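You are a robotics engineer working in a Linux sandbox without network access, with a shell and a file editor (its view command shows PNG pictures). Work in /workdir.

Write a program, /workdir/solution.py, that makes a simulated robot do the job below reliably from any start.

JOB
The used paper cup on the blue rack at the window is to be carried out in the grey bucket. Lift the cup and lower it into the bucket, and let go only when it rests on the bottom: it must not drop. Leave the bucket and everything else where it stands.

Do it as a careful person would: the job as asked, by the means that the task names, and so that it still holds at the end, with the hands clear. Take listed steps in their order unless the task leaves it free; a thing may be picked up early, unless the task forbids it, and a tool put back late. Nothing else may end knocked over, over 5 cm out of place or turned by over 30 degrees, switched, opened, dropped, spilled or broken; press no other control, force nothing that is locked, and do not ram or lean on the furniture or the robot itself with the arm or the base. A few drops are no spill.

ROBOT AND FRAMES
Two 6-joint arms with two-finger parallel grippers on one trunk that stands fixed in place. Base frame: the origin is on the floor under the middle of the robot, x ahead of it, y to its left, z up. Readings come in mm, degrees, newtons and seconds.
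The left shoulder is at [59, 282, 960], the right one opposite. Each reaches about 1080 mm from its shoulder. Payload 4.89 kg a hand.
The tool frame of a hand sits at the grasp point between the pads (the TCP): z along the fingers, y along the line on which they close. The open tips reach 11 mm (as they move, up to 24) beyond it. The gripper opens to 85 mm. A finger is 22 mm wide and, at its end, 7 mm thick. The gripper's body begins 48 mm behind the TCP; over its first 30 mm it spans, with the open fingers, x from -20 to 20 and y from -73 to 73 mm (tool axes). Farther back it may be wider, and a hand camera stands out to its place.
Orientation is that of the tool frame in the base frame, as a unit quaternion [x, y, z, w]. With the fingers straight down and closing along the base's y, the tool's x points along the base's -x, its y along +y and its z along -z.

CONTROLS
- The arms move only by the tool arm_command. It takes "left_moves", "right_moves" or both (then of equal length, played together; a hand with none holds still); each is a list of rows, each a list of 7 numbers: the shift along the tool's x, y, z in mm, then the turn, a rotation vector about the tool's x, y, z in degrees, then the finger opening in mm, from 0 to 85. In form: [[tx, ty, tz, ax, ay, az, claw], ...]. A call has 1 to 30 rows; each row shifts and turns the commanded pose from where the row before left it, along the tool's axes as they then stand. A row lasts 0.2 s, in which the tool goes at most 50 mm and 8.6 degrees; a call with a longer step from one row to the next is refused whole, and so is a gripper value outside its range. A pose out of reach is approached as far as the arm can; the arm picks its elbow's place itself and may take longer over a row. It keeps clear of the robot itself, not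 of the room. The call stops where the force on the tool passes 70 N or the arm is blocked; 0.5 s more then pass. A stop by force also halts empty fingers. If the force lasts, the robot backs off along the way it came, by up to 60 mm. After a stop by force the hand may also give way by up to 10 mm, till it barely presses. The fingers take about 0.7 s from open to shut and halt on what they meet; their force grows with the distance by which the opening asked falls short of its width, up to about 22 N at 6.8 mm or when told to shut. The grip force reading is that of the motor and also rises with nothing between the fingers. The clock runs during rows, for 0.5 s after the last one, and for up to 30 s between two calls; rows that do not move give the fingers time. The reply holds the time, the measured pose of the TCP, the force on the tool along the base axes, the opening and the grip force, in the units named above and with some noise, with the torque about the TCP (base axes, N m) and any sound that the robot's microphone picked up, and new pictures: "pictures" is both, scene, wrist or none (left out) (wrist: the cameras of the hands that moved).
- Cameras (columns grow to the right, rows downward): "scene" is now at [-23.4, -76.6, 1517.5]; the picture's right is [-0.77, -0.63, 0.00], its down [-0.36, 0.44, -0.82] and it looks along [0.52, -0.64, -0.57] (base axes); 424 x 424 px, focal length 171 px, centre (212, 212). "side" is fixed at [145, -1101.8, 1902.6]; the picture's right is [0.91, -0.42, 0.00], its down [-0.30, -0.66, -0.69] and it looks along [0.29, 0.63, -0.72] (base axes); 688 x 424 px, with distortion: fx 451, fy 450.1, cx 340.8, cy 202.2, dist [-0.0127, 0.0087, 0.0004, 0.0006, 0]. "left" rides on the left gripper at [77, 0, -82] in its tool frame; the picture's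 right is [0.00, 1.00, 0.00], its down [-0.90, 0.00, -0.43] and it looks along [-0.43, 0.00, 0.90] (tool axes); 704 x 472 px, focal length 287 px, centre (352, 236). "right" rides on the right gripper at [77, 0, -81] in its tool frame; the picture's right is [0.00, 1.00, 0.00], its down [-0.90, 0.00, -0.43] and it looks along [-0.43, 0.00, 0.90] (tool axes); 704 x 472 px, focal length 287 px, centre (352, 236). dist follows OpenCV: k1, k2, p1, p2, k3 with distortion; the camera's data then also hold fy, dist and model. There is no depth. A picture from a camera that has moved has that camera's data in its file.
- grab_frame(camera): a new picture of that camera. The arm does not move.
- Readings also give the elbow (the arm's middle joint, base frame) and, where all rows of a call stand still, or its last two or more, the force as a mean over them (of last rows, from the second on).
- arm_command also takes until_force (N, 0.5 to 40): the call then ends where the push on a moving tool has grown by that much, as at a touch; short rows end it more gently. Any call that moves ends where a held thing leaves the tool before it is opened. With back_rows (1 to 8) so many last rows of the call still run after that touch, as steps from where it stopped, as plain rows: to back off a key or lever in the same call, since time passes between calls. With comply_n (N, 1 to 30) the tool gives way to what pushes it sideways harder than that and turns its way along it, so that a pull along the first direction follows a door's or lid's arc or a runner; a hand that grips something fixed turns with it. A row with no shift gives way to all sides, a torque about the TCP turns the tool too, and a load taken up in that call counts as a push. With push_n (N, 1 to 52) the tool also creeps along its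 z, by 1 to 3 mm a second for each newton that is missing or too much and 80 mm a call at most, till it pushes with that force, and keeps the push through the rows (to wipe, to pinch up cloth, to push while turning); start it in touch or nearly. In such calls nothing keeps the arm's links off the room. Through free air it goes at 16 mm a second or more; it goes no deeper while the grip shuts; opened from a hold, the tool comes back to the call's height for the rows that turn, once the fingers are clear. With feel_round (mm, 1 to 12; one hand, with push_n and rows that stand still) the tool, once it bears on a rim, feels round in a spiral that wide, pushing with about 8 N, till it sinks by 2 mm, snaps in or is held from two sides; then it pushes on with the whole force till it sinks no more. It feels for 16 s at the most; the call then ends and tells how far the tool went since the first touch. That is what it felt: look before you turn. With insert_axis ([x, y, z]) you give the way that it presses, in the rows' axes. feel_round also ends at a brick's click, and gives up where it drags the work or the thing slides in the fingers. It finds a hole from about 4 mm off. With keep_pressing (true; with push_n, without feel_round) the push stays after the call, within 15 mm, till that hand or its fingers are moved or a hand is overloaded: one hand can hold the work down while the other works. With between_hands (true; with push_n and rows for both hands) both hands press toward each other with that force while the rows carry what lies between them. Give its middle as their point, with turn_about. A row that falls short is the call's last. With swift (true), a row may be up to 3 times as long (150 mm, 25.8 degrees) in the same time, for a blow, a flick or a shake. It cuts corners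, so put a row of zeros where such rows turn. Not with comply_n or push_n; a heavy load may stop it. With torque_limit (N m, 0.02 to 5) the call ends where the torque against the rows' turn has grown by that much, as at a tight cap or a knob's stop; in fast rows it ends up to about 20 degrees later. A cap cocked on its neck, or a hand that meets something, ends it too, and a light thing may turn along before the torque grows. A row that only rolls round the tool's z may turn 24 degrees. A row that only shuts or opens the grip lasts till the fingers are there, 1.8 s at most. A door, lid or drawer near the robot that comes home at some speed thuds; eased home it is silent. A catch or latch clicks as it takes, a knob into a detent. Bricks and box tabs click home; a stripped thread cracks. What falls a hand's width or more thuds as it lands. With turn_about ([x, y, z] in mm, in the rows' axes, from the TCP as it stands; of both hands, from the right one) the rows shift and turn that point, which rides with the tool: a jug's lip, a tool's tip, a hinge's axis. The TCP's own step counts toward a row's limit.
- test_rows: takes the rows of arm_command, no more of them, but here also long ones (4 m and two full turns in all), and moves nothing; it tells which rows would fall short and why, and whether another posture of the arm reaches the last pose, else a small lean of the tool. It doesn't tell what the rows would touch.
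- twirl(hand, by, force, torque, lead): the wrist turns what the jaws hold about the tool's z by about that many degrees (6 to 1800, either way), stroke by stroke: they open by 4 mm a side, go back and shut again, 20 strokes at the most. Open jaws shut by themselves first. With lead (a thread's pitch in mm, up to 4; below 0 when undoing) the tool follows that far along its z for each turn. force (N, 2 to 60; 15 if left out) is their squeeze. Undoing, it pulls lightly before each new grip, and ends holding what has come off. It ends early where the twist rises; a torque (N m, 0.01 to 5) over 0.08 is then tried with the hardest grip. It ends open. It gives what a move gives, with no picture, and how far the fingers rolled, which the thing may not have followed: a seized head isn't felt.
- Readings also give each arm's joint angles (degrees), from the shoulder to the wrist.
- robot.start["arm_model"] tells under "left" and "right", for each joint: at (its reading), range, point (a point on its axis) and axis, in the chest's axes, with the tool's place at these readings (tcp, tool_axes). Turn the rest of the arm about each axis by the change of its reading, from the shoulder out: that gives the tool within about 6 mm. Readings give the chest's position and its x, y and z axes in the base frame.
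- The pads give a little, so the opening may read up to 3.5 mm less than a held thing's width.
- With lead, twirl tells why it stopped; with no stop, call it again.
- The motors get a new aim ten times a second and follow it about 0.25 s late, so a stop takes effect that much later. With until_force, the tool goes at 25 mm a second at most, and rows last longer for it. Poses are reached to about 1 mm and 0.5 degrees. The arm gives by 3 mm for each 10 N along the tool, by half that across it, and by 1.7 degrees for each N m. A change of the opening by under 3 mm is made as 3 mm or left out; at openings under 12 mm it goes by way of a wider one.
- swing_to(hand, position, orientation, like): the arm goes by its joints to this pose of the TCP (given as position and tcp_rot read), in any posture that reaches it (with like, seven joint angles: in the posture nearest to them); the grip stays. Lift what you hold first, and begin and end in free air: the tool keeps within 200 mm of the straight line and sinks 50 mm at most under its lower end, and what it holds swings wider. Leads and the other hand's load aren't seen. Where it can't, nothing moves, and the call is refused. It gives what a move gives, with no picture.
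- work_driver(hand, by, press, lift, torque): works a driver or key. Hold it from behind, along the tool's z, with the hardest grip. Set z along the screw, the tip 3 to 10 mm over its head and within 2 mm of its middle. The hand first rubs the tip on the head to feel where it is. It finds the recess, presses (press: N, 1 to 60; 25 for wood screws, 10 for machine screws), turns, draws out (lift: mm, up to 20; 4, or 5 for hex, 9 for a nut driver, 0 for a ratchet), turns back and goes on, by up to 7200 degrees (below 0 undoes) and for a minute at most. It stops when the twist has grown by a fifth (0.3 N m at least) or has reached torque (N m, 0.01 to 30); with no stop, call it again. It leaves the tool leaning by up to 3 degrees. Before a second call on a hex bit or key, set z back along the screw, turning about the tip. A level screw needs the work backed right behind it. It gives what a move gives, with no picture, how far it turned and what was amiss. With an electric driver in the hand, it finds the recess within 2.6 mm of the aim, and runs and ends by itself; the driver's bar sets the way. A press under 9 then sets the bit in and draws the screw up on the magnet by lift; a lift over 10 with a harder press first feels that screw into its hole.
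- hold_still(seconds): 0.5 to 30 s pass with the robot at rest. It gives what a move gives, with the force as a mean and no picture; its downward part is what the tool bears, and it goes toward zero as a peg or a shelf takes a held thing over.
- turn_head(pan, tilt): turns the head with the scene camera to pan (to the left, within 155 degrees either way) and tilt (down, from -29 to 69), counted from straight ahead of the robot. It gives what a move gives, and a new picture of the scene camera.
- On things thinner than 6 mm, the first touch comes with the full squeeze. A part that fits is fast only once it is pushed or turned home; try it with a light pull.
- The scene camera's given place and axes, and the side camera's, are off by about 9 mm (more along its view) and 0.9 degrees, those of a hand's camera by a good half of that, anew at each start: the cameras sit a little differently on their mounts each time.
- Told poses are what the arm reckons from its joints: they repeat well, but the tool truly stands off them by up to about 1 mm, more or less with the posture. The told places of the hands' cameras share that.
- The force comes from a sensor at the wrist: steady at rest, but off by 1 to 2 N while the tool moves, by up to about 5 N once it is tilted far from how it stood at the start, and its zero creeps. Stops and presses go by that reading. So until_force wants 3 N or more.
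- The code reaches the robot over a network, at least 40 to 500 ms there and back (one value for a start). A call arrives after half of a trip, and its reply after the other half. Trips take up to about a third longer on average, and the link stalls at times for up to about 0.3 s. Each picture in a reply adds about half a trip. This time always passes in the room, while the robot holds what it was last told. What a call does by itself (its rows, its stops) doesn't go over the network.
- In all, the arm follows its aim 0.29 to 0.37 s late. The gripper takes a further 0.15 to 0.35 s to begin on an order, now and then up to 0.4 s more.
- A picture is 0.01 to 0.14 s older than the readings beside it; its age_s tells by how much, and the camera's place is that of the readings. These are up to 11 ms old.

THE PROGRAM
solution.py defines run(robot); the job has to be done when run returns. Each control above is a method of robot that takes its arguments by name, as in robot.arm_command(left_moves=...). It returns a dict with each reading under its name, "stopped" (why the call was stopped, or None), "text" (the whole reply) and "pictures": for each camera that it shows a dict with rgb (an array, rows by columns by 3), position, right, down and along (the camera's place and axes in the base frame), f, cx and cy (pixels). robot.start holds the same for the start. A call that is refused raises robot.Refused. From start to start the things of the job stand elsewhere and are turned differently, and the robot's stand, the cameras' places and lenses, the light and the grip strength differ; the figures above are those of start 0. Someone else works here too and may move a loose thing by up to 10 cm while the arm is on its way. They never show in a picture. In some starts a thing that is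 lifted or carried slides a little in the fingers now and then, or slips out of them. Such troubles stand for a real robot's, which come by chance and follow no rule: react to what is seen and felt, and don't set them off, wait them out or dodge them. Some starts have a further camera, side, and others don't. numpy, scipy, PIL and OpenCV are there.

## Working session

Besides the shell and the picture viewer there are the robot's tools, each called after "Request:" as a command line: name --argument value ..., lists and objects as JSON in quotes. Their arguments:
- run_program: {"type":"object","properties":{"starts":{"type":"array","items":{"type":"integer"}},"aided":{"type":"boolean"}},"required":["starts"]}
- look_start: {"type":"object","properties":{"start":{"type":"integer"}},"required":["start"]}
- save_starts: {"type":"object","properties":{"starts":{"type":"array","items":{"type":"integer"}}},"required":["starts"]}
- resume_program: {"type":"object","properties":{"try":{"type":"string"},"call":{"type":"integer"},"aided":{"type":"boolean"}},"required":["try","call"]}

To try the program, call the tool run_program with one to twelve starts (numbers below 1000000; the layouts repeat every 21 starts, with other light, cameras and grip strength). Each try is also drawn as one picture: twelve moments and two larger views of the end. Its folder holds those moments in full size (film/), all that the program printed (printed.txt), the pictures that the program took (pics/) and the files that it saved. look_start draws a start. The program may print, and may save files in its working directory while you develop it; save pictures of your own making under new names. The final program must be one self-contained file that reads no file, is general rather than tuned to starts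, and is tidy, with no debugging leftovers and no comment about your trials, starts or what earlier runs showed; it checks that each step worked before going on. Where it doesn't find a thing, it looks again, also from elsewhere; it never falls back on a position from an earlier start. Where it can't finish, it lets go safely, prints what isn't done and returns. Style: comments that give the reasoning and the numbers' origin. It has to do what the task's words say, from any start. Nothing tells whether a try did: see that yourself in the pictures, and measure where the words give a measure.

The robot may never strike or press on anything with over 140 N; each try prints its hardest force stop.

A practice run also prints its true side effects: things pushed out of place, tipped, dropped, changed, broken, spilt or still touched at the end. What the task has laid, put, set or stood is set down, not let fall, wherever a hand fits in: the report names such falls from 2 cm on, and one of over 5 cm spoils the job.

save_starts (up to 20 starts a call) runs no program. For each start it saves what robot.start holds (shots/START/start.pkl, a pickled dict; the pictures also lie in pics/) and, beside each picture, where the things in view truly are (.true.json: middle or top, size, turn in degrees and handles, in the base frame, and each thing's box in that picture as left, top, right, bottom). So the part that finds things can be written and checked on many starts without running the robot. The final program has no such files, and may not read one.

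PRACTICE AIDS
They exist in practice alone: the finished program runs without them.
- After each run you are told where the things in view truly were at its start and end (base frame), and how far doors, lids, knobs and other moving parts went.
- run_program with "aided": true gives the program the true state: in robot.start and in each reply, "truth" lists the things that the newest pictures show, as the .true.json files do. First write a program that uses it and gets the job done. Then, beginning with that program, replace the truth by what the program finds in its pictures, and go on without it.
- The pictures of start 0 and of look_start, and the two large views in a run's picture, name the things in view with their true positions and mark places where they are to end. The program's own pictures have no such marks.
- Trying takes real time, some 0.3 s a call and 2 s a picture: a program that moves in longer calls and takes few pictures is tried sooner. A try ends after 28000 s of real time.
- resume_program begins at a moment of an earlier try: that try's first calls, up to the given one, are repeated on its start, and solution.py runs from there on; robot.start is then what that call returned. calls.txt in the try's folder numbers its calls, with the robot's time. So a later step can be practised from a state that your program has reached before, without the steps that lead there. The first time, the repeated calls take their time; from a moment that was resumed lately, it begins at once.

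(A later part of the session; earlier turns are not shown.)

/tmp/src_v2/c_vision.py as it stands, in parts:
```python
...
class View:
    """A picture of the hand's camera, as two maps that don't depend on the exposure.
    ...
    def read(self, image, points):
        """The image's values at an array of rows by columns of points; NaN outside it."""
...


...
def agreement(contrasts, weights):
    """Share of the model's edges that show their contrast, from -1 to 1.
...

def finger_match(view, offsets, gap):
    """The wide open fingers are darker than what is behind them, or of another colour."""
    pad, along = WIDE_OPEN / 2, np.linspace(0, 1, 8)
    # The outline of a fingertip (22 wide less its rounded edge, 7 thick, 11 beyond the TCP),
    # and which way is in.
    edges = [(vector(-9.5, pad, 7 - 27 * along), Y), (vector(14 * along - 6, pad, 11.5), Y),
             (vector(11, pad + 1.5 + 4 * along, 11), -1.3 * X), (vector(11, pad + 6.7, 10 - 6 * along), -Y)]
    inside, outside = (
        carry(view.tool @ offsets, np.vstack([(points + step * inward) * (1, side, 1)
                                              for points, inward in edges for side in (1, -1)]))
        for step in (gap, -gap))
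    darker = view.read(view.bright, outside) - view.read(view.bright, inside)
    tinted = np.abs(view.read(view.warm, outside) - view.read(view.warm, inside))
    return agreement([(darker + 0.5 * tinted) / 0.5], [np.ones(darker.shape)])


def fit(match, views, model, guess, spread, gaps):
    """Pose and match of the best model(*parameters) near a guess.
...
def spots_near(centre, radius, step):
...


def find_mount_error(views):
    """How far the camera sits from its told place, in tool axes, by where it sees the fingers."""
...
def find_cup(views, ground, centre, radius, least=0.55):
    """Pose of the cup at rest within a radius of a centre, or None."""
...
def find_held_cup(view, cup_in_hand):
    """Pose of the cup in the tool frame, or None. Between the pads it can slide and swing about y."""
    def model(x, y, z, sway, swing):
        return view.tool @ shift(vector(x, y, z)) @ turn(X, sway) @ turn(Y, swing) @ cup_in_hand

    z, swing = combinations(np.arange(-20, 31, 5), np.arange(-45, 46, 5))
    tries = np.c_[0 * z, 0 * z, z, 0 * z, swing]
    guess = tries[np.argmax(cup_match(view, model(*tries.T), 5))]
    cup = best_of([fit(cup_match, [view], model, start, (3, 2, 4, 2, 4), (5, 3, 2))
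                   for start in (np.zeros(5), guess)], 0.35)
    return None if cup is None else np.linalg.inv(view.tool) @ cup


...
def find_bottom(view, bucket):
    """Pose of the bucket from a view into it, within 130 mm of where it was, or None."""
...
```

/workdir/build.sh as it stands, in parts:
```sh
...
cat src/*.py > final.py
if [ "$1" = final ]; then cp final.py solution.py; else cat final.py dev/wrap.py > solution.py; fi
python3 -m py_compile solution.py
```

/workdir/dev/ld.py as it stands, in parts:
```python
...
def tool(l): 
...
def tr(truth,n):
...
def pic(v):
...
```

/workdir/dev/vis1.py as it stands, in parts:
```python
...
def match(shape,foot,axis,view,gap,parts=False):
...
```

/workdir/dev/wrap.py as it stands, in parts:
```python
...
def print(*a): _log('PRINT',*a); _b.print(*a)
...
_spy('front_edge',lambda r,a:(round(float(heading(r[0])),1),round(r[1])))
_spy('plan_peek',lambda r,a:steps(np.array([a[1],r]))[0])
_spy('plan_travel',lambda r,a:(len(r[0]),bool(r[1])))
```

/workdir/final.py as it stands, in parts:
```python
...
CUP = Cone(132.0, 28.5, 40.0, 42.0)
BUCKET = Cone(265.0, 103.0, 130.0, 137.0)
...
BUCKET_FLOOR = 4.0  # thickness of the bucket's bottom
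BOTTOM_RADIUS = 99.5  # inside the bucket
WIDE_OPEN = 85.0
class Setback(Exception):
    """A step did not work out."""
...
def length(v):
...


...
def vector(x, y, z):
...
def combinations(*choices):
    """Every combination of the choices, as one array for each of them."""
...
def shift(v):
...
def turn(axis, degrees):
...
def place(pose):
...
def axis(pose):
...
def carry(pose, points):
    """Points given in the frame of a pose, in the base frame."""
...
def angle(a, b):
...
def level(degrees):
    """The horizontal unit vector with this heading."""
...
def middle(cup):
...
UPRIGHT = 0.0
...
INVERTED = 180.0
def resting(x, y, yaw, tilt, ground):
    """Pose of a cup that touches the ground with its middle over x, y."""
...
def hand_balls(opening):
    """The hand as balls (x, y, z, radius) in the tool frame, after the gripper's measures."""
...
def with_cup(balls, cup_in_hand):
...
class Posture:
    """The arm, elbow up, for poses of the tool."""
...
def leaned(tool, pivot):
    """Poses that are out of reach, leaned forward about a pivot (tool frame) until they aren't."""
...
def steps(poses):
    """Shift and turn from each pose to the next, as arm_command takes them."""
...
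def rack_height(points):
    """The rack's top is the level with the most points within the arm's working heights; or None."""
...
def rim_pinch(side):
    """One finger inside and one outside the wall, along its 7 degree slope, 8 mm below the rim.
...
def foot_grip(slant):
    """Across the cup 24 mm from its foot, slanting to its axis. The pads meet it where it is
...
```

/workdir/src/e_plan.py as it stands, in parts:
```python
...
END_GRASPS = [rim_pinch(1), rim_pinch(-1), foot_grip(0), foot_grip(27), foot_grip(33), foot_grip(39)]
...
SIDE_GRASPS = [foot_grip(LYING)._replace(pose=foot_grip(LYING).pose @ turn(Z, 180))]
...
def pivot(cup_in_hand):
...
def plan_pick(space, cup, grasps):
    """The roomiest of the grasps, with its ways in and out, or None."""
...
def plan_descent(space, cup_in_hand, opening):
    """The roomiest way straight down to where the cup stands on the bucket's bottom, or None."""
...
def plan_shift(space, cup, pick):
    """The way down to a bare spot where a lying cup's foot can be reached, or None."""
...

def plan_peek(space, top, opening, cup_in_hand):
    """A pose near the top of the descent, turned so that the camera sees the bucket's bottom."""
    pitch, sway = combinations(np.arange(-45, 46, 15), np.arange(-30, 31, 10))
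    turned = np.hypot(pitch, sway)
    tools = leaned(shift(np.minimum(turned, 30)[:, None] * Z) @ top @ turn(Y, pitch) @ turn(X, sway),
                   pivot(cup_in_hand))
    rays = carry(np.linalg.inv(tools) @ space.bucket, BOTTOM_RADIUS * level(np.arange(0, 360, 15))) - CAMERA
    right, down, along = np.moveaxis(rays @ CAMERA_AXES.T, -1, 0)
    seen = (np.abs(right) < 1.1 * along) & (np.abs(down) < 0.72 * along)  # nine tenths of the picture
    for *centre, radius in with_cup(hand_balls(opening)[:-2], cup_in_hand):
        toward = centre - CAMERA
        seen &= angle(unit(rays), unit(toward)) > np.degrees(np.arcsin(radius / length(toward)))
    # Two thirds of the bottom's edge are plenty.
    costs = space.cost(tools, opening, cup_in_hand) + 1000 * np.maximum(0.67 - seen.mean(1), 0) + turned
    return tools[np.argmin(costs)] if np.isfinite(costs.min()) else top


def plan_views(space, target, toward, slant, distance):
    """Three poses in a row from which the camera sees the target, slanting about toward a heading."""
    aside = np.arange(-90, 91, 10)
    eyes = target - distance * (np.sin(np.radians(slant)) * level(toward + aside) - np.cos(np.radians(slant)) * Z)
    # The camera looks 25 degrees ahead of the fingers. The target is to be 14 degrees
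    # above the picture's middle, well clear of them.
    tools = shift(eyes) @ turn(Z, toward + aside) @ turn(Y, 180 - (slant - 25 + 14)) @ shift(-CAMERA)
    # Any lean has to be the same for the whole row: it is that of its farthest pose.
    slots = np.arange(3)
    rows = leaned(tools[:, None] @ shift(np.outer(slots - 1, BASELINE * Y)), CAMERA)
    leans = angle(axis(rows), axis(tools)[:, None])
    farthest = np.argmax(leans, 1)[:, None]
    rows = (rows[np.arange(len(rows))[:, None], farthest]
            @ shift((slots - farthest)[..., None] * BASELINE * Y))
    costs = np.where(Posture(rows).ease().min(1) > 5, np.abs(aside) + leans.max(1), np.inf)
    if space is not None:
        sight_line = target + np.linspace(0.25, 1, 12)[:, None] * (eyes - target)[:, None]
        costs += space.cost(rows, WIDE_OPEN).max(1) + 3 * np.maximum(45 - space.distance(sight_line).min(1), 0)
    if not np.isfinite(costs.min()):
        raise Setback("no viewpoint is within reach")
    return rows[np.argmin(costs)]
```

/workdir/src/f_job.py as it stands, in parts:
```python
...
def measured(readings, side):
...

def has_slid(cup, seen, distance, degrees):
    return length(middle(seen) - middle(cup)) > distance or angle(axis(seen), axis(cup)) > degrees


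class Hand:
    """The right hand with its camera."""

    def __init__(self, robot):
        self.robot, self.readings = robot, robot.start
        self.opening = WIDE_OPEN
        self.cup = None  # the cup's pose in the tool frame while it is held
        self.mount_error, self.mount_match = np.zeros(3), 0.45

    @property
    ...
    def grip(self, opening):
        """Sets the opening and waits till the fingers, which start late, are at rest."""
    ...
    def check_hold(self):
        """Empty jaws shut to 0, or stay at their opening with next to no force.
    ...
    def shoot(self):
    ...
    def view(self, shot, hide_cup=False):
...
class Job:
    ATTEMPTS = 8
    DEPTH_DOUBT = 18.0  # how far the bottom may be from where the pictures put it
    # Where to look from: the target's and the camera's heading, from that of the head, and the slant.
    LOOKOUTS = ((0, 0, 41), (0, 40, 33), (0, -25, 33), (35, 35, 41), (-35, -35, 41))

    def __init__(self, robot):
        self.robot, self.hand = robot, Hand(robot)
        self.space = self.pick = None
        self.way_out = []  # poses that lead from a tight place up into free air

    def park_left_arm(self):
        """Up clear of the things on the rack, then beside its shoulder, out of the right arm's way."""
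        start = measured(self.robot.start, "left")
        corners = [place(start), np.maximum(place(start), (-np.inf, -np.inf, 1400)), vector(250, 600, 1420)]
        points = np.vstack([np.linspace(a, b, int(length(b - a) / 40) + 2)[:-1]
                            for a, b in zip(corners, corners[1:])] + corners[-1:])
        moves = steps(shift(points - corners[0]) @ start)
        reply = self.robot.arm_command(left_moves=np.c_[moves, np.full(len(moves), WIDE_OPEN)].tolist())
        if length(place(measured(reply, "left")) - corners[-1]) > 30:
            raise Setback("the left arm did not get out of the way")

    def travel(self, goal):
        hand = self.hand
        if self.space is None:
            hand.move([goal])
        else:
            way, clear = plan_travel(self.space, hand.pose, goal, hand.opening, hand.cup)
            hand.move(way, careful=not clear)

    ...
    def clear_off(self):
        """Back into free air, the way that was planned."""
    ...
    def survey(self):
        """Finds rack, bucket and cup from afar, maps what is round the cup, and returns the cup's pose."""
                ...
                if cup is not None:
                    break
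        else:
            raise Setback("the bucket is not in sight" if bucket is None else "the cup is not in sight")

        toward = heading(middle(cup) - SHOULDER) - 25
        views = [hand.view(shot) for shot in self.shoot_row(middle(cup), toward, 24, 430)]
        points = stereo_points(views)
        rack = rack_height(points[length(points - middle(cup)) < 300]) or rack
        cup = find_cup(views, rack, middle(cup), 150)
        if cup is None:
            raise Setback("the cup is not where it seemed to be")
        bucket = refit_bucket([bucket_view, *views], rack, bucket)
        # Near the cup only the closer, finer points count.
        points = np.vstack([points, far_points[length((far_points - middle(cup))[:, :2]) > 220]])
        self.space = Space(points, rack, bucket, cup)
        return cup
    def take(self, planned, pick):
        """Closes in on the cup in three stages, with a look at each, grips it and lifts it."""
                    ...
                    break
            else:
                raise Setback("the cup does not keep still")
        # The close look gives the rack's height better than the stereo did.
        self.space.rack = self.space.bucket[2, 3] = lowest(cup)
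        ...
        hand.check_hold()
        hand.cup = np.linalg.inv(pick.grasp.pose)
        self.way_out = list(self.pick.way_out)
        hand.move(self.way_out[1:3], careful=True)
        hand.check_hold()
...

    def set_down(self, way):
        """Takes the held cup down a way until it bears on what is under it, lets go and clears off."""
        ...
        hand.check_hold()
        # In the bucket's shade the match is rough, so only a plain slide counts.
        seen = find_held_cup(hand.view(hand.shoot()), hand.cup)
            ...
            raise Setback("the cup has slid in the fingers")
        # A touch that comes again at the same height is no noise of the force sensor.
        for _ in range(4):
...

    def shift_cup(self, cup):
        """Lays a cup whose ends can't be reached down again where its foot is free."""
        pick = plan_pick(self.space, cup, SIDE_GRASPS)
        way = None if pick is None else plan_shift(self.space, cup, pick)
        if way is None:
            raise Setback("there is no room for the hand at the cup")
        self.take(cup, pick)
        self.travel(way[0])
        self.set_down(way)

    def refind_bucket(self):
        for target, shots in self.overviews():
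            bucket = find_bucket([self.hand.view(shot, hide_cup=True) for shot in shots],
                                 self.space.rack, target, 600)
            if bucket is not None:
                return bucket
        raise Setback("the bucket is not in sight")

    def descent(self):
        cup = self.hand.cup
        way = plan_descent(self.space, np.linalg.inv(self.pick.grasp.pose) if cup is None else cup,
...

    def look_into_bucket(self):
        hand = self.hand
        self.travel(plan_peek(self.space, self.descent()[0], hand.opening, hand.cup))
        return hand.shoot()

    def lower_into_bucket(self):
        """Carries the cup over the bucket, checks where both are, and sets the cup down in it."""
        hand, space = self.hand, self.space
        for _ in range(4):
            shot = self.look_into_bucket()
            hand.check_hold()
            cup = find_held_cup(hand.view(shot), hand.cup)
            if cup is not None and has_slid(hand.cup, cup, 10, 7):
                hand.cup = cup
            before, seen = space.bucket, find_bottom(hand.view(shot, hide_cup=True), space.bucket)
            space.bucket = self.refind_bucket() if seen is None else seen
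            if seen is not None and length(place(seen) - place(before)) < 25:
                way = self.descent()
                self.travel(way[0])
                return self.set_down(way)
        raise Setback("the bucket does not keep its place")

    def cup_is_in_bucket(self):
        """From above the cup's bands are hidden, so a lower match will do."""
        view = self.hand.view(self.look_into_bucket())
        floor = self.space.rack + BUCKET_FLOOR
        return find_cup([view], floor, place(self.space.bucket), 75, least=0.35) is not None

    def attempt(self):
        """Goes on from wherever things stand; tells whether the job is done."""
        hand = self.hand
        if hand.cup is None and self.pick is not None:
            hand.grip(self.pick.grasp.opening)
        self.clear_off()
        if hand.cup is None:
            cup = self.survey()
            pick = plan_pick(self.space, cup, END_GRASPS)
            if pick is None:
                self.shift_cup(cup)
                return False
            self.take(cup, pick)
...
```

View /tmp/m.png

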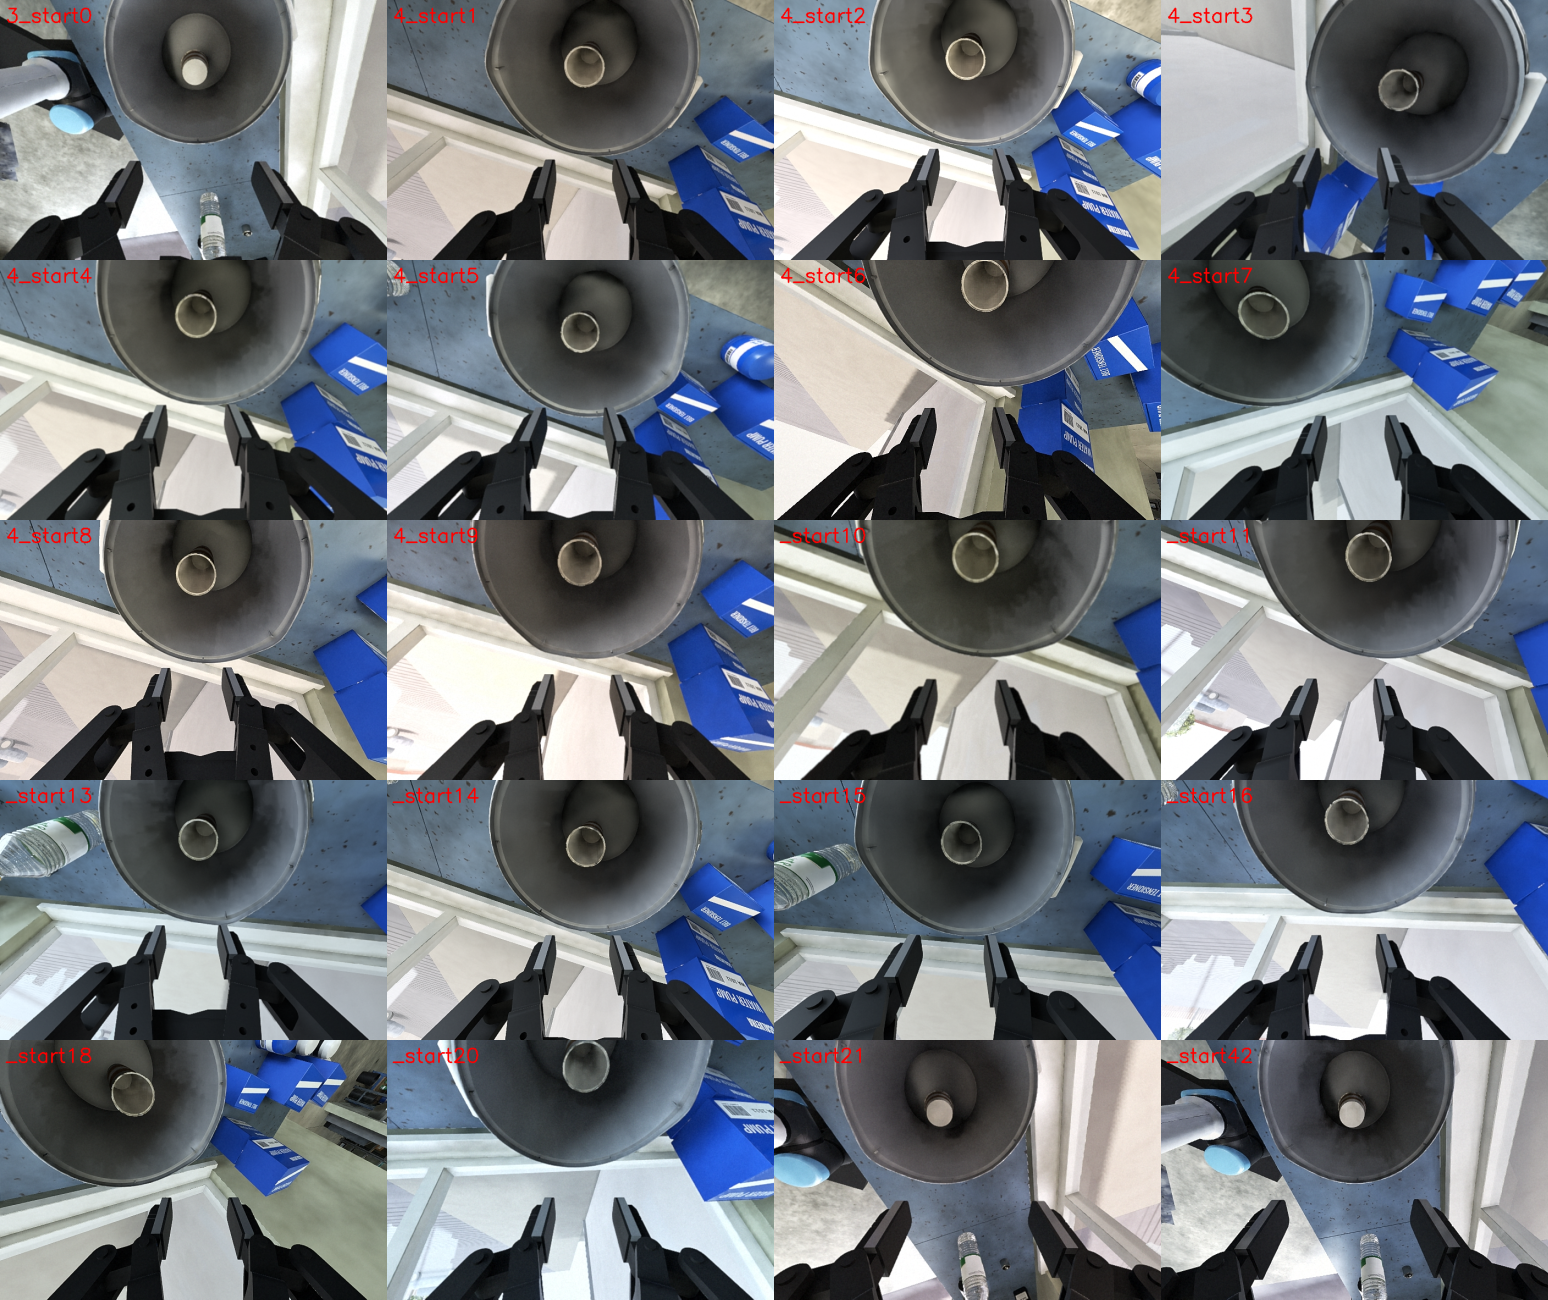

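```bash
cd /workdir && python3 - <<'E'
def sub(path, old, new, count=1):
    s=open(path).read(); assert old in s,(path,old); open(path,'w').write(s.replace(old,new,count))
sub('src/c_vision.py','''def finger_match(''','''def top_match(view, cups, gap):
    """In the bucket's shade a standing cup shows by its upper end: a light ring or disc."""
    upright = axis(cups)[0, 2] > 0
    height, radius = (CUP.height, CUP.r_rim) if upright else (0, CUP.r_foot)
    ring = level(np.arange(0, 360, 10))
    on, off = (view.read(view.bright, carry(cups, ring * r + Z * height)) for r in (radius - 2, radius + gap))
    return agreement([(on - off) / 0.4], [np.ones(on.shape)])


def finger_match(''')
s=open('src/c_vision.py').read()
s+='''

def find_cup_inside(view, bucket):
    """Pose of the cup on the bucket's bottom, or None."""
    floor = place(bucket)[2] + BUCKET_FLOOR
    spots = spots_near(place(bucket), BOTTOM_RADIUS - CUP.r_foot, 3)
    results = []
    for tilt in (UPRIGHT, INVERTED):
        def model(x, y, ground=floor):
            return resting(x, y, 0.0, tilt, ground)

        guess = spots[np.argmax(top_match(view, model(*spots.T), 6))]
        results.append(fit(top_match, [view], model, (*guess, floor), (2, 2, 4), (6, 4)))
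    standing = best_of(results, 0.6)
    return find_cup([view], floor, place(bucket), 50, least=0.45) if standing is None else standing
'''
open('src/c_vision.py','w').write(s)
E
cat > /tmp/t13.py <<'E'
exec(open('/workdir/dev/ld.py').read())
_b=best_of;last_=[]
def best_of(r,least):
    p,m=max(r,key=lambda x:x[1]);last_.append((round(float(m),2),middle(p).round()));return _b(r,least)
for f in sorted(glob.glob('/workdir/runs/01[345]_start*'),key=lambda f:int(f.split('start')[1])):
    start,calls=pickle.load(open(f+'/rec.pkl','rb'));last=start;shots=[];out=''
    log=open(f+'/log.txt').read()
    import re
    ks=[int(k) for k in re.findall(r'#(\d+) pic look_into_bucket',log)]
    for i,(nm,k,r) in enumerate(calls):
        if nm=='grab_frame':
            shots.append((r['pictures']['right'],tool(last)))
            if len(shots)==3: e,m=find_mount_error([View(*s,np.zeros(3),np.zeros((0,4))) for s in shots])
            if i+1 in ks:
                c=tr(r['truth'],'paper cup');b=tr(r['truth'],'bucket');held=c[2]>1100
                cih=None
                if held: cih=np.linalg.inv((foot_grip(39) if last['right_gripper_width']>30 else rim_pinch(1)).pose)
                if held and last['right_gripper_width']<30:
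                    cih=min([np.linalg.inv(rim_pinch(s).pose) for s in(1,-1)],key=lambda h:length(middle(tool(last)@h)-c))
                v=View(*shots[-1],e,with_cup(hand_balls(last['right_gripper_width']),cih));last_.clear()
                find_cup_inside(v,shift(np.array([b[0],b[1],968.])))
                out+=f" {'EMPTY' if held else 'in'} {[l[0] for l in last_]} {'' if held else last_[0][1]-c}"
        else: last=r
    print(f[-8:],out)
E
python3 /tmp/t13.py; grep -h "track_cup\|take>shoot\|find_mount\|rack_h" runs/015_start16/log.txt | cut -c1-110
```

```text
3_start0  EMPTY [0.39, 0.28]  in [0.99] [ 3.  1. -5.]
4_start1  EMPTY [0.36, 0.21]  in [0.99] [-3. -4. -2.]
4_start2  EMPTY [0.32, 0.2]  in [0.99] [ 0. -1. -2.]
4_start3  EMPTY [0.35, 0.24]  in [0.99] [-2. -1. -1.]
4_start4  EMPTY [0.35, 0.21]  in [0.99] [-1. -2. -2.]
4_start5  EMPTY [0.37, 0.26]  in [0.99] [-1. -1.  0.]
4_start6  EMPTY [0.34, 0.24]  in [1.0] [-2. -4. -2.]
4_start7  EMPTY [0.33, 0.21]  EMPTY [0.36, 0.24]  in [0.99] [ 1. -1. -2.]
4_start8  EMPTY [0.31, 0.2]  in [0.99] [ 0. -2. -3.]
4_start9  EMPTY [0.32, 0.17]  in [1.0] [-2.  0. -1.]
_start10  EMPTY [0.38, 0.17]  in [0.99] [-2.  1.  0.]
_start11  EMPTY [0.31, 0.18]  in [1.0] [ 1. -1. -4.]
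_start12 
_start13  EMPTY [0.36, 0.23]  EMPTY [0.36, 0.23]  EMPTY [0.37, 0.22]  EMPTY [0.36, 0.23]  in [1.0] [-2. -1. -1.]
_start14  EMPTY [0.35, 0.21]  in [0.99] [ 0.  3. -2.]
_start15  EMPTY [0.36, 0.27]  EMPTY [0.37, 0.24]  in [0.98] [ 1. -1. -2.]
_start16  EMPTY [0.32, 0.19]  in [1.0] [-2. -5. -2.]
_start17 
_start18  EMPTY [0.34, 0.19]  in [0.99] [-1.  1. -4.]
_start19 
_start20  EMPTY [0.36, 0.27]  in [1.0] [-3. -1. -1.]
_start21  EMPTY [0.34, 0.24]  EMPTY [0.4, 0.26]  in [1.0] [ 2.  0. -3.]
_start42  EMPTY [0.37, 0.26]  EMPTY [0.39, 0.26]  in [0.99] [ 2.  4. -2.]
    find_mount_error (array([3.8, 4.2, 0.5]), 0.72) 0.2s
    rack_height 985.6 0.0s
    rack_height 974.4 0.0s
  #17 pic take>shoot>f [('paper cup', [556.0, 1.0, 1036.0], 0), ('bucket', [785.0, -306.0, 1102.0], 0)]
    track_cup [ 554.3   -0.7 1036.6] t0 h0 0.91
  #19 pic take>shoot>f [('paper cup', [556.0, 1.0, 1036.0], 0), ('bucket', [785.0, -306.0, 1102.0], 0)]
    track_cup [ 554.6   -1.2 1036.4] t0 h0 0.91
  #21 pic take>shoot>f [('paper cup', [600.0, -42.0, 1036.0], 0), ('bucket', [785.0, -306.0, 1102.0], 0)]
    track_cup [ 533.5   -7.2 1026.6] t0 h0 0.14
    find_mount_error (array([ 4. ,  4.1, -0.3]), 0.81) 0.1s
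    rack_height 978.1 0.0s
    rack_height 970.8 0.0s
  #38 pic take>shoot>f [('paper cup', [600.0, -42.0, 1036.0], 0), ('bucket', [785.0, -306.0, 1102.0], 0)]
    track_cup [ 597.9  -43.1 1037.3] t0 h0 0.91
  #40 pic take>shoot>f [('paper cup', [600.0, -42.0, 1036.0], 0), ('bucket', [785.0, -306.0, 1102.0], 0)]
    track_cup [ 597.9  -43.1 1037.3] t0 h0 0.91
  #42 pic take>shoot>f [('paper cup', [600.0, -42.0, 1036.0], 0), ('bucket', [785.0, -306.0, 1102.0], 0)]
    track_cup [ 598.7  -43.  1032.8] t0 h0 0.91
  #44 pic take>shoot>f [('paper cup', [600.0, -42.0, 1036.0], 0), ('bucket', [785.0, -306.0, 1102.0], 0)]
    track_cup [ 599.   -42.9 1032.3] t0 h0 0.92
  #46 pic take>shoot>f [('paper cup', [600.0, -42.0, 1036.0], 0), ('bucket', [785.0, -306.0, 1102.0], 0)]
    track_cup [ 599.1  -42.4 1031.6] t0 h0 0.92
  #50 pic take>shoot>f [('paper cup', [599.0, -43.0, 1111.0], 1), ('bucket', [785.0, -306.0, 1102.0], 0)]
```

```bash
cd /workdir && cat > /tmp/t14.py <<'E'
exec(open('/workdir/dev/ld.py').read())
import re
pat=sys.argv[1] if len(sys.argv)>1 else '01[345]'
for f in sorted(glob.glob(f'/workdir/runs/{pat}_start*'),key=lambda f:int(f.split('start')[1])):
    start,calls=pickle.load(open(f+'/rec.pkl','rb'));last=start;out=''
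    log=open(f+'/log.txt').read()
    for i,(nm,k,r) in enumerate(calls):
        if nm=='grab_frame':
            t=[t for t in r['truth'] if t['name']=='paper cup']
            if t and last['right_gripper_force']>1:
                p=carry(np.linalg.inv(tool(last)),np.array([t[0]['centre']]))[0]
                m=re.search(rf'#{i+1} pic[^\n]*\n +find_held_cup [^\n]*? (\d\.\d\d) \|[^\n]*\n +find_held_cup \(array\((\[.*?\])\), (.*?)\)',log)
                out+=f" {p.round().astype(int)} w{last['right_gripper_width']}"+(f" <{m[1]} d{length(np.array(eval(m[2]))):.0f} a{float(m[3]):.0f}>" if m else '')
        else: last=r
    print(f[-8:],out[:230])
E
python3 /tmp/t14.py
```

```text
3_start0  [26  0 30] w58.1 <0.84 d1 a1> [27 -1 30] w58.1 <0.62 d7 a2> [27  0 30] w58.1 <0.69 d2 a5>
4_start1  [ -1 -30  59] w6.8 <0.95 d2 a0> [ -1 -30  59] w6.8 <0.74 d2 a1> [ -1 -30  58] w6.8 <0.56 d2 a2>
4_start2  [  0 -31  59] w6.1 <0.96 d1 a1> [  0 -31  59] w6.1 <0.78 d4 a1> [  0 -31  59] w6.1 <0.66 d3 a1>
4_start3  [  0 -30  58] w5.6 <0.92 d1 a1> [ -1 -30  57] w5.6 <0.70 d1 a2> [ -1 -30  58] w5.6 <0.75 d1 a2>
4_start4  [ -1 -30  58] w6.8 <0.96 d1 a1> [ -1 -31  58] w6.8 <0.74 d9 a1> [ -1 -30  58] w6.8 <0.56 d3 a2>
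4_start5  [ -1 -30  58] w6.0 <0.93 d2 a1> [ -1 -30  59] w6.0 <0.78 d1 a1> [ -1 -30  59] w6.0 <0.67 d1 a2>
4_start6  [  0 -29  59] w5.2 <0.94 d1 a0> [ -1 -30  58] w5.2 <0.67 d1 a0> [  0 -30  59] w5.2 <0.64 d1 a1>
4_start7  [ -1 -32  57] w6.4 <0.94 d3 a2> [  0 -31  57] w6.4 <0.75 d4 a1> [  0 -31  57] w6.4 <0.41 d47 a39> [  0 -32  57] w6.4 <0.73 d1 a1> [ -1 -32  58] w6.4 <0.63 d1 a2>
4_start8  [ -1 -30  58] w6.5 <0.96 d1 a1> [ -1 -31  58] w6.5 <0.77 d4 a0> [ -1 -31  58] w6.5 <0.61 d1 a1>
4_start9  [ -1 -30  60] w5.6 <0.94 d3 a1> [  0 -30  60] w5.6 <0.73 d6 a1> [  0 -29  60] w5.6 <0.78 d2 a1>
_start10  [ -1 -30  58] w5.6 <0.92 d4 a2> [  0 -30  58] w5.6 <0.65 d6 a1> [ -1 -30  58] w5.6 <0.40 d1 a1>
_start11  [  0 -29  57] w6.0 <0.95 d3 a2> [ -1 -30  56] w6.0 <0.72 d2 a2> [ -1 -30  57] w6.0 <0.35 d10 a5>
_start12 
_start13  [ -1 -29  59] w5.9 <0.97 d1 a1> [ -1 -29  59] w5.9 <0.82 d4 a1> [ -1 -29  60] w5.9 <0.44 d20 a18> [  0 -29  59] w5.9 <0.82 d2 a1> [ -1 -29  59] w5.9 <0.44 d13 a14> [  0 -29  60] w5.9 <0.82 d3 a2> [ -1 -29  59] w5.9 <0.44 d20 a18>
_start14  [ -1 -30  57] w6.8 <0.94 d1 a2> [ -2 -31  58] w6.8 <0.74 d5 a1> [ -1 -31  58] w6.8 <0.72 d2 a2>
_start15  [ -1 -29  59] w6.8 <0.92 d1 a1> [ -1 -29  59] w6.8 <0.86 d13 a2> [  0 -29  59] w6.8 <0.62 d14 a2> [ -1 -29  58] w6.8 <0.94 d6 a2> [  0 -29  58] w6.8 <0.65 d13 a2>
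_start16  [  0 -30  59] w6.4 <0.96 d2 a1> [  0 -30  58] w6.4 <0.69 d3 a1> [  0 -30  59] w6.4 <0.77 d1 a2>
_start17 
_start18  [-1 30 58] w6.9 <0.95 d1 a1> [-1 29 59] w6.9 <0.72 d1 a2> [-1 31 58] w6.9 <0.60 d2 a3>
_start19 
_start20  [-1 30 59] w6.0 <0.92 d1 a2> [ 0 30 59] w6.0 <0.76 d1 a2> [-1 30 59] w6.0 <0.72 d1 a2>
_start21  [26  0 30] w58.0 <0.87 d1 a2> [26  0 31] w58.0 <0.68 d6 a2> [25  0 30] w58.0 <0.76 d1 a1> [23  0 27] w58.0 <0.71 d6 a2> [24  0 28] w58.0 <0.72 d2 a1>
_start42  [24  0 32] w58.0 <0.84 d2 a2> [25  0 33] w58.0 <0.71 d7 a2> [25  0 31] w58.0 <0.63 d2 a6> [25 -1 31] w58.0 <0.63 d3 a2> [25 -1 30] w58.0 <0.67 d1 a2>
```

```bash
cd /workdir && python3 - <<'E'
def sub(path, old, new, count=1):
    s=open(path).read(); assert old in s,(path,old); open(path,'w').write(s.replace(old,new,count))
sub('src/c_vision.py','best_of(results, 0.6)','best_of(results, 0.7)')
sub('src/c_vision.py','for start in (np.zeros(5), guess)], 0.35)','for start in (np.zeros(5), guess)], 0.55)')
s=open('src/e_plan.py').read()
a=s.index('def plan_peek'); b=s.index('    rays = carry(np.linalg.inv(tools)')
s=s[:a]+'''def plan_peek(space, start, opening, cup_in_hand):
    """A pose over the bucket from which the camera sees its bottom, past the fingers and the cup."""
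    roll, pitch, sway = combinations(np.arange(-135, 136, 45), np.arange(-30, 31, 15), np.arange(-30, 31, 10))
    above = place(space.bucket) + (BUCKET.height + CUP.height + 50) * Z
    tools = leaned(shift(above) @ turn(Z, roll) @ turn(Y, 180 + pitch) @ turn(X, sway), pivot(cup_in_hand))
    turned = angle(axis(tools), -Z) + 0.3 * np.abs(Posture(tools).roll - Posture(start).roll)
'''+s[b:]
s=s.replace("    return tools[np.argmin(costs)] if np.isfinite(costs.min()) else top\n","""    if not np.isfinite(costs.min()):
        raise Setback("the bucket is out of reach")
    return tools[np.argmin(costs)]
""")
s=s.replace("np.arange(-135, 136, 45), np.arange(-30, 31, 15)","np.arange(0, 360, 30), np.arange(-30, 31, 15)").replace("roll, pitch, sway = comb","yaw, pitch, sway = comb").replace("shift(above) @ turn(Z, roll)","shift(above) @ turn(Z, yaw)")
open('src/e_plan.py','w').write(s)

f='src/f_job.py'
s=open(f).read()
a=s.index('def has_slid'); b=s.index('class Hand:')
s=s[:a]+s[b:]
a=s.index("        # In the bucket's shade the match"); b=s.index("        # A touch that comes again")
s=s[:a]+s[b:]
a=s.index('    def park_left_arm'); b=s.index('    def travel')
s=s[:a]+'''    def park_left_arm(self):
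        """Up clear of the things on the rack, then beside its shoulder, out of the right arm's way."""
        start, aside = measured(self.hand.readings, "left"), vector(250, 600, 1420)
        if length(place(start) - aside) < 30:
            return
        corners = [place(start), np.maximum(place(start), (-np.inf, -np.inf, aside[2])), aside]
        points = np.vstack([np.linspace(a, b, int(length(b - a) / 40) + 2)[:-1]
                            for a, b in zip(corners, corners[1:])] + [aside])
        moves = steps(shift(points - place(start)) @ start)
        rows = np.c_[moves, np.full(len(moves), WIDE_OPEN)].tolist()
        self.hand.readings = self.robot.arm_command(left_moves=rows)
        if length(place(measured(self.hand.readings, "left")) - aside) >= 30:
            raise Setback("the left arm did not get out of the way")

'''+s[b:]
s=s.replace("rack = rack_height(points[length(points - middle(cup)) < 300]) or rack","rack = rack_height(points[(length(points - middle(cup)) < 300) & (np.abs(points[:, 2] - rack) < 30)]) or rack")
s=s.replace("DEPTH_DOUBT = 18.0","DEPTH_DOUBT = 22.0")
a=s.index('    def shift_cup');b=s.index('    def refind_bucket')
s=s[:a]+'''    def shift_cup(self, cup):
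        """Lays a cup whose ends can't be reached down again where its foot is free."""
        pick = plan_pick(self.space, cup, SIDE_GRASPS)
        way = None if pick is None else plan_shift(self.space, cup, pick)
        if way is None:
            raise Setback("there is no room for the hand at the cup")
        self.take(cup, pick)
        self.travel(way[0])
        self.set_down(way)

    def fetch_cup(self):
        for _ in range(3):
            cup = self.survey()
            pick = plan_pick(self.space, cup, END_GRASPS)
            if pick is not None:
                return self.take(cup, pick)
            self.shift_cup(cup)
        raise Setback("neither end of the cup can be reached")

'''+s[b:]
a=s.index('    def descent')
s=s[:a]+'''    def look_into_bucket(self):
        hand = self.hand
        self.travel(plan_peek(self.space, hand.pose, hand.opening, hand.cup))
        return hand.shoot()

    def lower_into_bucket(self):
        """Carries the cup over the bucket, checks where both are, and sets the cup down in it."""
        hand, space = self.hand, self.space
        for _ in range(4):
            shot = self.look_into_bucket()
            hand.check_hold()
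            cup = find_held_cup(hand.view(shot), hand.cup)
            # Smaller changes than these are within the error of the match.
            if cup is not None and (length(middle(cup) - middle(hand.cup)) > 10
                                    or angle(axis(cup), axis(hand.cup)) > 7):
                hand.cup = cup
            before, seen = space.bucket, find_bottom(hand.view(shot, hide_cup=True), space.bucket)
            space.bucket = self.refind_bucket() if seen is None else seen
            if seen is not None and length(place(seen) - place(before)) < 25:
                break
        else:
            raise Setback("the bucket does not keep its place")
        way = plan_descent(space, hand.cup, self.pick.grasp.opening)
        if way is None:
            raise Setback("the hand does not fit into the bucket")
        self.travel(way[0])
        self.set_down(way)

    def cup_is_in_bucket(self):
        return find_cup_inside(self.hand.view(self.look_into_bucket()), self.space.bucket) is not None

    def attempt(self):
        """Goes on from wherever things stand, until the cup shows in the bucket."""
        hand = self.hand
        self.park_left_arm()
        was_in_hand = hand.cup is None and self.pick is not None
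        if was_in_hand:
            hand.grip(max(hand.opening, self.pick.grasp.opening))
        self.clear_off()
        if was_in_hand and self.cup_is_in_bucket():
            return
        if hand.cup is None:
            self.fetch_cup()
        self.lower_into_bucket()
        if not self.cup_is_in_bucket():
            raise Setback("the cup does not show in the bucket")

    def do(self):
        for _ in range(self.ATTEMPTS):
            try:
                return self.attempt()
            except Setback as setback:
                print(f"Setback: {setback}.")
        self.clear_off()
        if self.hand.cup is not None:
            self.travel(self.pick.way_out[-1])
            self.set_down(self.pick.way_out[::-1])
        raise Setback("too many setbacks")


def run(robot):
    job = Job(robot)
    try:
        job.do()
    except (Setback, robot.Refused) as reason:
        print(f"Not done: the cup is not in the bucket ({reason}).")
    else:
        print("Not done as asked: the cup is in the bucket, but it slipped from the fingers."
              if job.hand.slipped else "The cup rests on the bottom of the bucket.")
'''
s=s.replace('''        self.mount_error, self.mount_match = np.zeros(3), 0.45
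''','''        self.slipped = False  # whether the last hold ended by a slip
        self.mount_error, self.mount_match = np.zeros(3), 0.45
''')
s=s.replace('''                self.cup = None
                raise Setback("the cup slipped''','''                self.cup, self.slipped = None, True
                raise Setback("the cup slipped''')
s=s.replace('''            self.cup = None
            raise Setback("the cup is not in the hand")''','''            self.cup, self.slipped = None, True
            raise Setback("the cup is not in the hand")''')
s=s.replace('''        hand.cup = np.linalg.inv(pick.grasp.pose)
''','''        hand.cup, hand.slipped = np.linalg.inv(pick.grasp.pose), False
''')
open(f,'w').write(s)
s=open('dev/wrap.py').read()
s=s.replace("lambda r,a:steps(np.array([a[1],r]))[0])","lambda r,a:(axis(r)*100,round(float(Posture(r).roll))))")
open('dev/wrap.py','w').write(s)
E
./build.sh
```

```text
(no output)
```

Request:
run_program --starts '[12,17,19,63,84,3,20,13]' --aided true

```text
start 12: the program ran to its end; ended at 121 s after 97 calls; force stops 0; side effects: none; picture: runs/016_start12/film.png
truly, at the start (base frame, mm): paper cup middle [579.0, 238.0, 1036.0], turned -70.0 degrees; bucket middle [778.0, -107.0, 1102.0], turned -39.0 degrees; bucket handle middle [695.0, -211.0, 1208.0], turned to 93.0 degrees (shut 93.0, open -93.0)
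truly, at the end (base frame, mm): paper cup middle [579.0, 238.0, 1036.0], turned -70.0 degrees; bucket middle [778.0, -107.0, 1102.0], turned -39.0 degrees; oil filter middle [580.0, 407.0, 1024.0], turned -90.0 degrees
truly, parts that move: bucket handle turns from 93 (shut) to -93 (open) degrees: 93 at the start, 93 to 93 on the way, 93 at the end
Setback: the cup is not where it seemed to be.
Setback: the cup is not where it seemed to be.
Setback: the cup is not where it seemed to be.
Setback: the cup is not where it seemed to be.
Setback: the cup is not where it seemed to be.
Setback: the cup is not where it seemed to be.
Setback: the cup is not where it seemed to be.
Setback: the cup is not where it seemed to be.
Not done: the cup is not in the bucket (too many setbacks).

start 17: the program ran to its end; ended at 165 s after 97 calls; force stops 0; side effects: none; picture: runs/016_start17/film.png
truly, at the start (base frame, mm): paper cup middle [665.0, 164.0, 1036.0], turned -171.0 degrees; bucket middle [718.0, -146.0, 1102.0], turned -145.0 degrees; bucket handle middle [642.0, -37.0, 1208.0], turned to 93.0 degrees (shut 93.0, open -93.0)
truly, at the end (base frame, mm): paper cup middle [665.0, 164.0, 1036.0], turned -171.0 degrees; bucket middle [718.0, -146.0, 1102.0], turned -145.0 degrees; bucket handle middle [642.0, -37.0, 1208.0], turned to 93.0 degrees (shut 93.0, open -93.0); oil filter middle [630.0, 297.0, 1024.0], turned -90.0 degrees; belt tensioner box middle [790.0, 216.0, 1030.0], turned -102.0 degrees; water pump box middle [750.0, 416.0, 1055.0], turned -102.0 degrees
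truly, parts that move: bucket handle turns from 93 (shut) to -93 (open) degrees: 93 at the start, 93 to 93 on the way, 93 at the end
Setback: the cup is not where it seemed to be.
Setback: the cup is not where it seemed to be.
Setback: the cup is not where it seemed to be.
Setback: the cup is not where it seemed to be.
Setback: the cup is not where it seemed to be.
Setback: the cup is not where it seemed to be.
Setback: the cup is not where it seemed to be.
Setback: the cup is not where it seemed to be.
Not done: the cup is not in the bucket (too many setbacks).

start 19: the program ran to its end; ended at 176 s after 124 calls; force stops 0; side effects: none; picture: runs/016_start19/film.png
truly, at the start (base frame, mm): paper cup middle [508.0, 280.0, 1036.0], turned 31.0 degrees; bucket middle [695.0, -129.0, 1102.0], turned 26.0 degrees
truly, at the end (base frame, mm): paper cup middle [714.0, -114.0, 1040.0], turned 16.0 degrees; bucket middle [695.0, -129.0, 1102.0], turned 26.0 degrees; bucket handle middle [754.0, -248.0, 1208.0], turned to 93.0 degrees (shut 93.0, open -93.0)
truly, parts that move: bucket handle turns from 93 (shut) to -93 (open) degrees: 93 at the start, 93 to 93 on the way, 93 at the end
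Setback: the cup is not where it seemed to be.
Setback: the cup is not where it seemed to be.
Setback: the cup is not where it seemed to be.
Setback: the cup is not where it seemed to be.
Setback: the cup is not where it seemed to be.
Setback: the cup is not where it seemed to be.
Setback: the cup is not where it seemed to be.
The cup rests on the bottom of the bucket.

start 63: the program ran to its end; ended at 299 s after 124 calls; force stops 0; side effects: none; picture: runs/016_start63/film.png
truly, at the start (base frame, mm): paper cup middle [448.0, -416.0, 1005.0], turned 21.0 degrees; bucket middle [441.0, -686.0, 1102.0], turned 61.0 degrees; oil filter middle [706.0, -15.0, 1018.0], turned -135.0 degrees
truly, at the end (base frame, mm): paper cup middle [406.0, -697.0, 1040.0], turned 140.0 degrees; bucket middle [441.0, -686.0, 1102.0], turned 61.0 degrees; bucket handle middle [558.0, -750.0, 1208.0], turned to 93.0 degrees (shut 93.0, open -93.0); water pump box middle [762.0, -496.0, 1225.0], turned -138.0 degrees
truly, parts that move: bucket handle turns from 93 (shut) to -93 (open) degrees: 93 at the start, 93 to 93 on the way, 93 at the end
Setback: the cup slipped out of the fingers.
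Setback: the cup slipped out of the fingers.
Setback: the cup slipped out of the fingers.
The cup rests on the bottom of the bucket.

start 84: the program ran to its end; ended at 102 s after 40 calls; force stops 0; side effects: none; picture: runs/016_start84/film.png
truly, at the start (base frame, mm): paper cup middle [448.0, -416.0, 1005.0], turned 21.0 degrees; bucket middle [441.0, -686.0, 1102.0], turned 61.0 degrees; oil filter middle [706.0, -15.0, 1018.0], turned -135.0 degrees
truly, at the end (base frame, mm): paper cup middle [409.0, -698.0, 1040.0], turned 130.0 degrees; bucket middle [441.0, -686.0, 1102.0], turned 61.0 degrees; bucket handle middle [558.0, -750.0, 1208.0], turned to 93.0 degrees (shut 93.0, open -93.0); water pump box middle [762.0, -496.0, 1225.0], turned -138.0 degrees
truly, parts that move: bucket handle turns from 93 (shut) to -93 (open) degrees: 93 at the start, 93 to 93 on the way, 93 at the end
The cup rests on the bottom of the bucket.

start 3: the program ran to its end; ended at 80 s after 40 calls; force stops 0; side effects: none; picture: runs/016_start3/film.png
truly, at the start (base frame, mm): paper cup middle [565.0, 84.0, 1036.0], turned 85.0 degrees; bucket middle [848.0, -134.0, 1102.0], turned -81.0 degrees; bucket handle middle [717.0, -155.0, 1208.0], turned to 93.0 degrees (shut 93.0, open -93.0)
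truly, at the end (base frame, mm): paper cup middle [866.0, -117.0, 1040.0], turned 39.0 degrees; bucket middle [848.0, -134.0, 1102.0], turned -81.0 degrees; bucket handle middle [717.0, -155.0, 1208.0], turned to 93.0 degrees (shut 93.0, open -93.0)
truly, parts that move: bucket handle turns from 93 (shut) to -93 (open) degrees: 93 at the start, 93 to 93 on the way, 93 at the end
The cup rests on the bottom of the bucket.

start 20: the program ran to its end; ended at 77 s after 42 calls; force stops 0; side effects: none; picture: runs/016_start20/film.png
truly, at the start (base frame, mm): paper cup middle [556.0, -121.0, 1036.0], turned -95.0 degrees; bucket middle [827.0, -250.0, 1102.0], turned -4.0 degrees
truly, at the end (base frame, mm): paper cup middle [842.0, -234.0, 1040.0], turned -108.0 degrees; bucket middle [827.0, -250.0, 1102.0], turned -4.0 degrees; bucket handle middle [818.0, -383.0, 1208.0], turned to 93.0 degrees (shut 93.0, open -93.0); water pump box middle [940.0, 84.0, 1225.0], turned -93.0 degrees
truly, parts that move: bucket handle turns from 93 (shut) to -93 (open) degrees: 93 at the start, 93 to 93 on the way, 93 at the end
The cup rests on the bottom of the bucket.

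start 13: the program ran to its end; ended at 74 s after 38 calls; force stops 0; side effects: none; picture: runs/016_start13/film.png
truly, at the start (base frame, mm): paper cup middle [624.0, -187.0, 1036.0], turned 39.0 degrees; bucket middle [726.0, -506.0, 1102.0], turned -67.0 degrees; oil filter middle [560.0, 365.0, 1018.0], turned -90.0 degrees; oil filter middle [570.0, 205.0, 1018.0], turned -90.0 degrees; water pump box middle [680.0, 361.0, 1055.0], turned -102.0 degrees; water pump box middle [700.0, 182.0, 1055.0], turned -102.0 degrees; oil filter middle [580.0, 63.0, 1024.0], turned -90.0 degrees; bucket handle middle [604.0, -559.0, 1208.0], turned to 93.0 degrees (shut 93.0, open -93.0); belt tensioner box middle [740.0, -18.0, 1030.0], turned -102.0 degrees
truly, at the end (base frame, mm): paper cup middle [747.0, -522.0, 1040.0], turned 23.0 degrees; bucket middle [726.0, -506.0, 1102.0], turned -67.0 degrees; bucket handle middle [604.0, -559.0, 1208.0], turned to 93.0 degrees (shut 93.0, open -93.0); lid middle [750.0, -858.0, 1285.0], turned -90.0 degrees
truly, parts that move: bucket handle turns from 93 (shut) to -93 (open) degrees: 93 at the start, 93 to 93 on the way, 93 at the end
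The cup rests on the bottom of the bucket.
```

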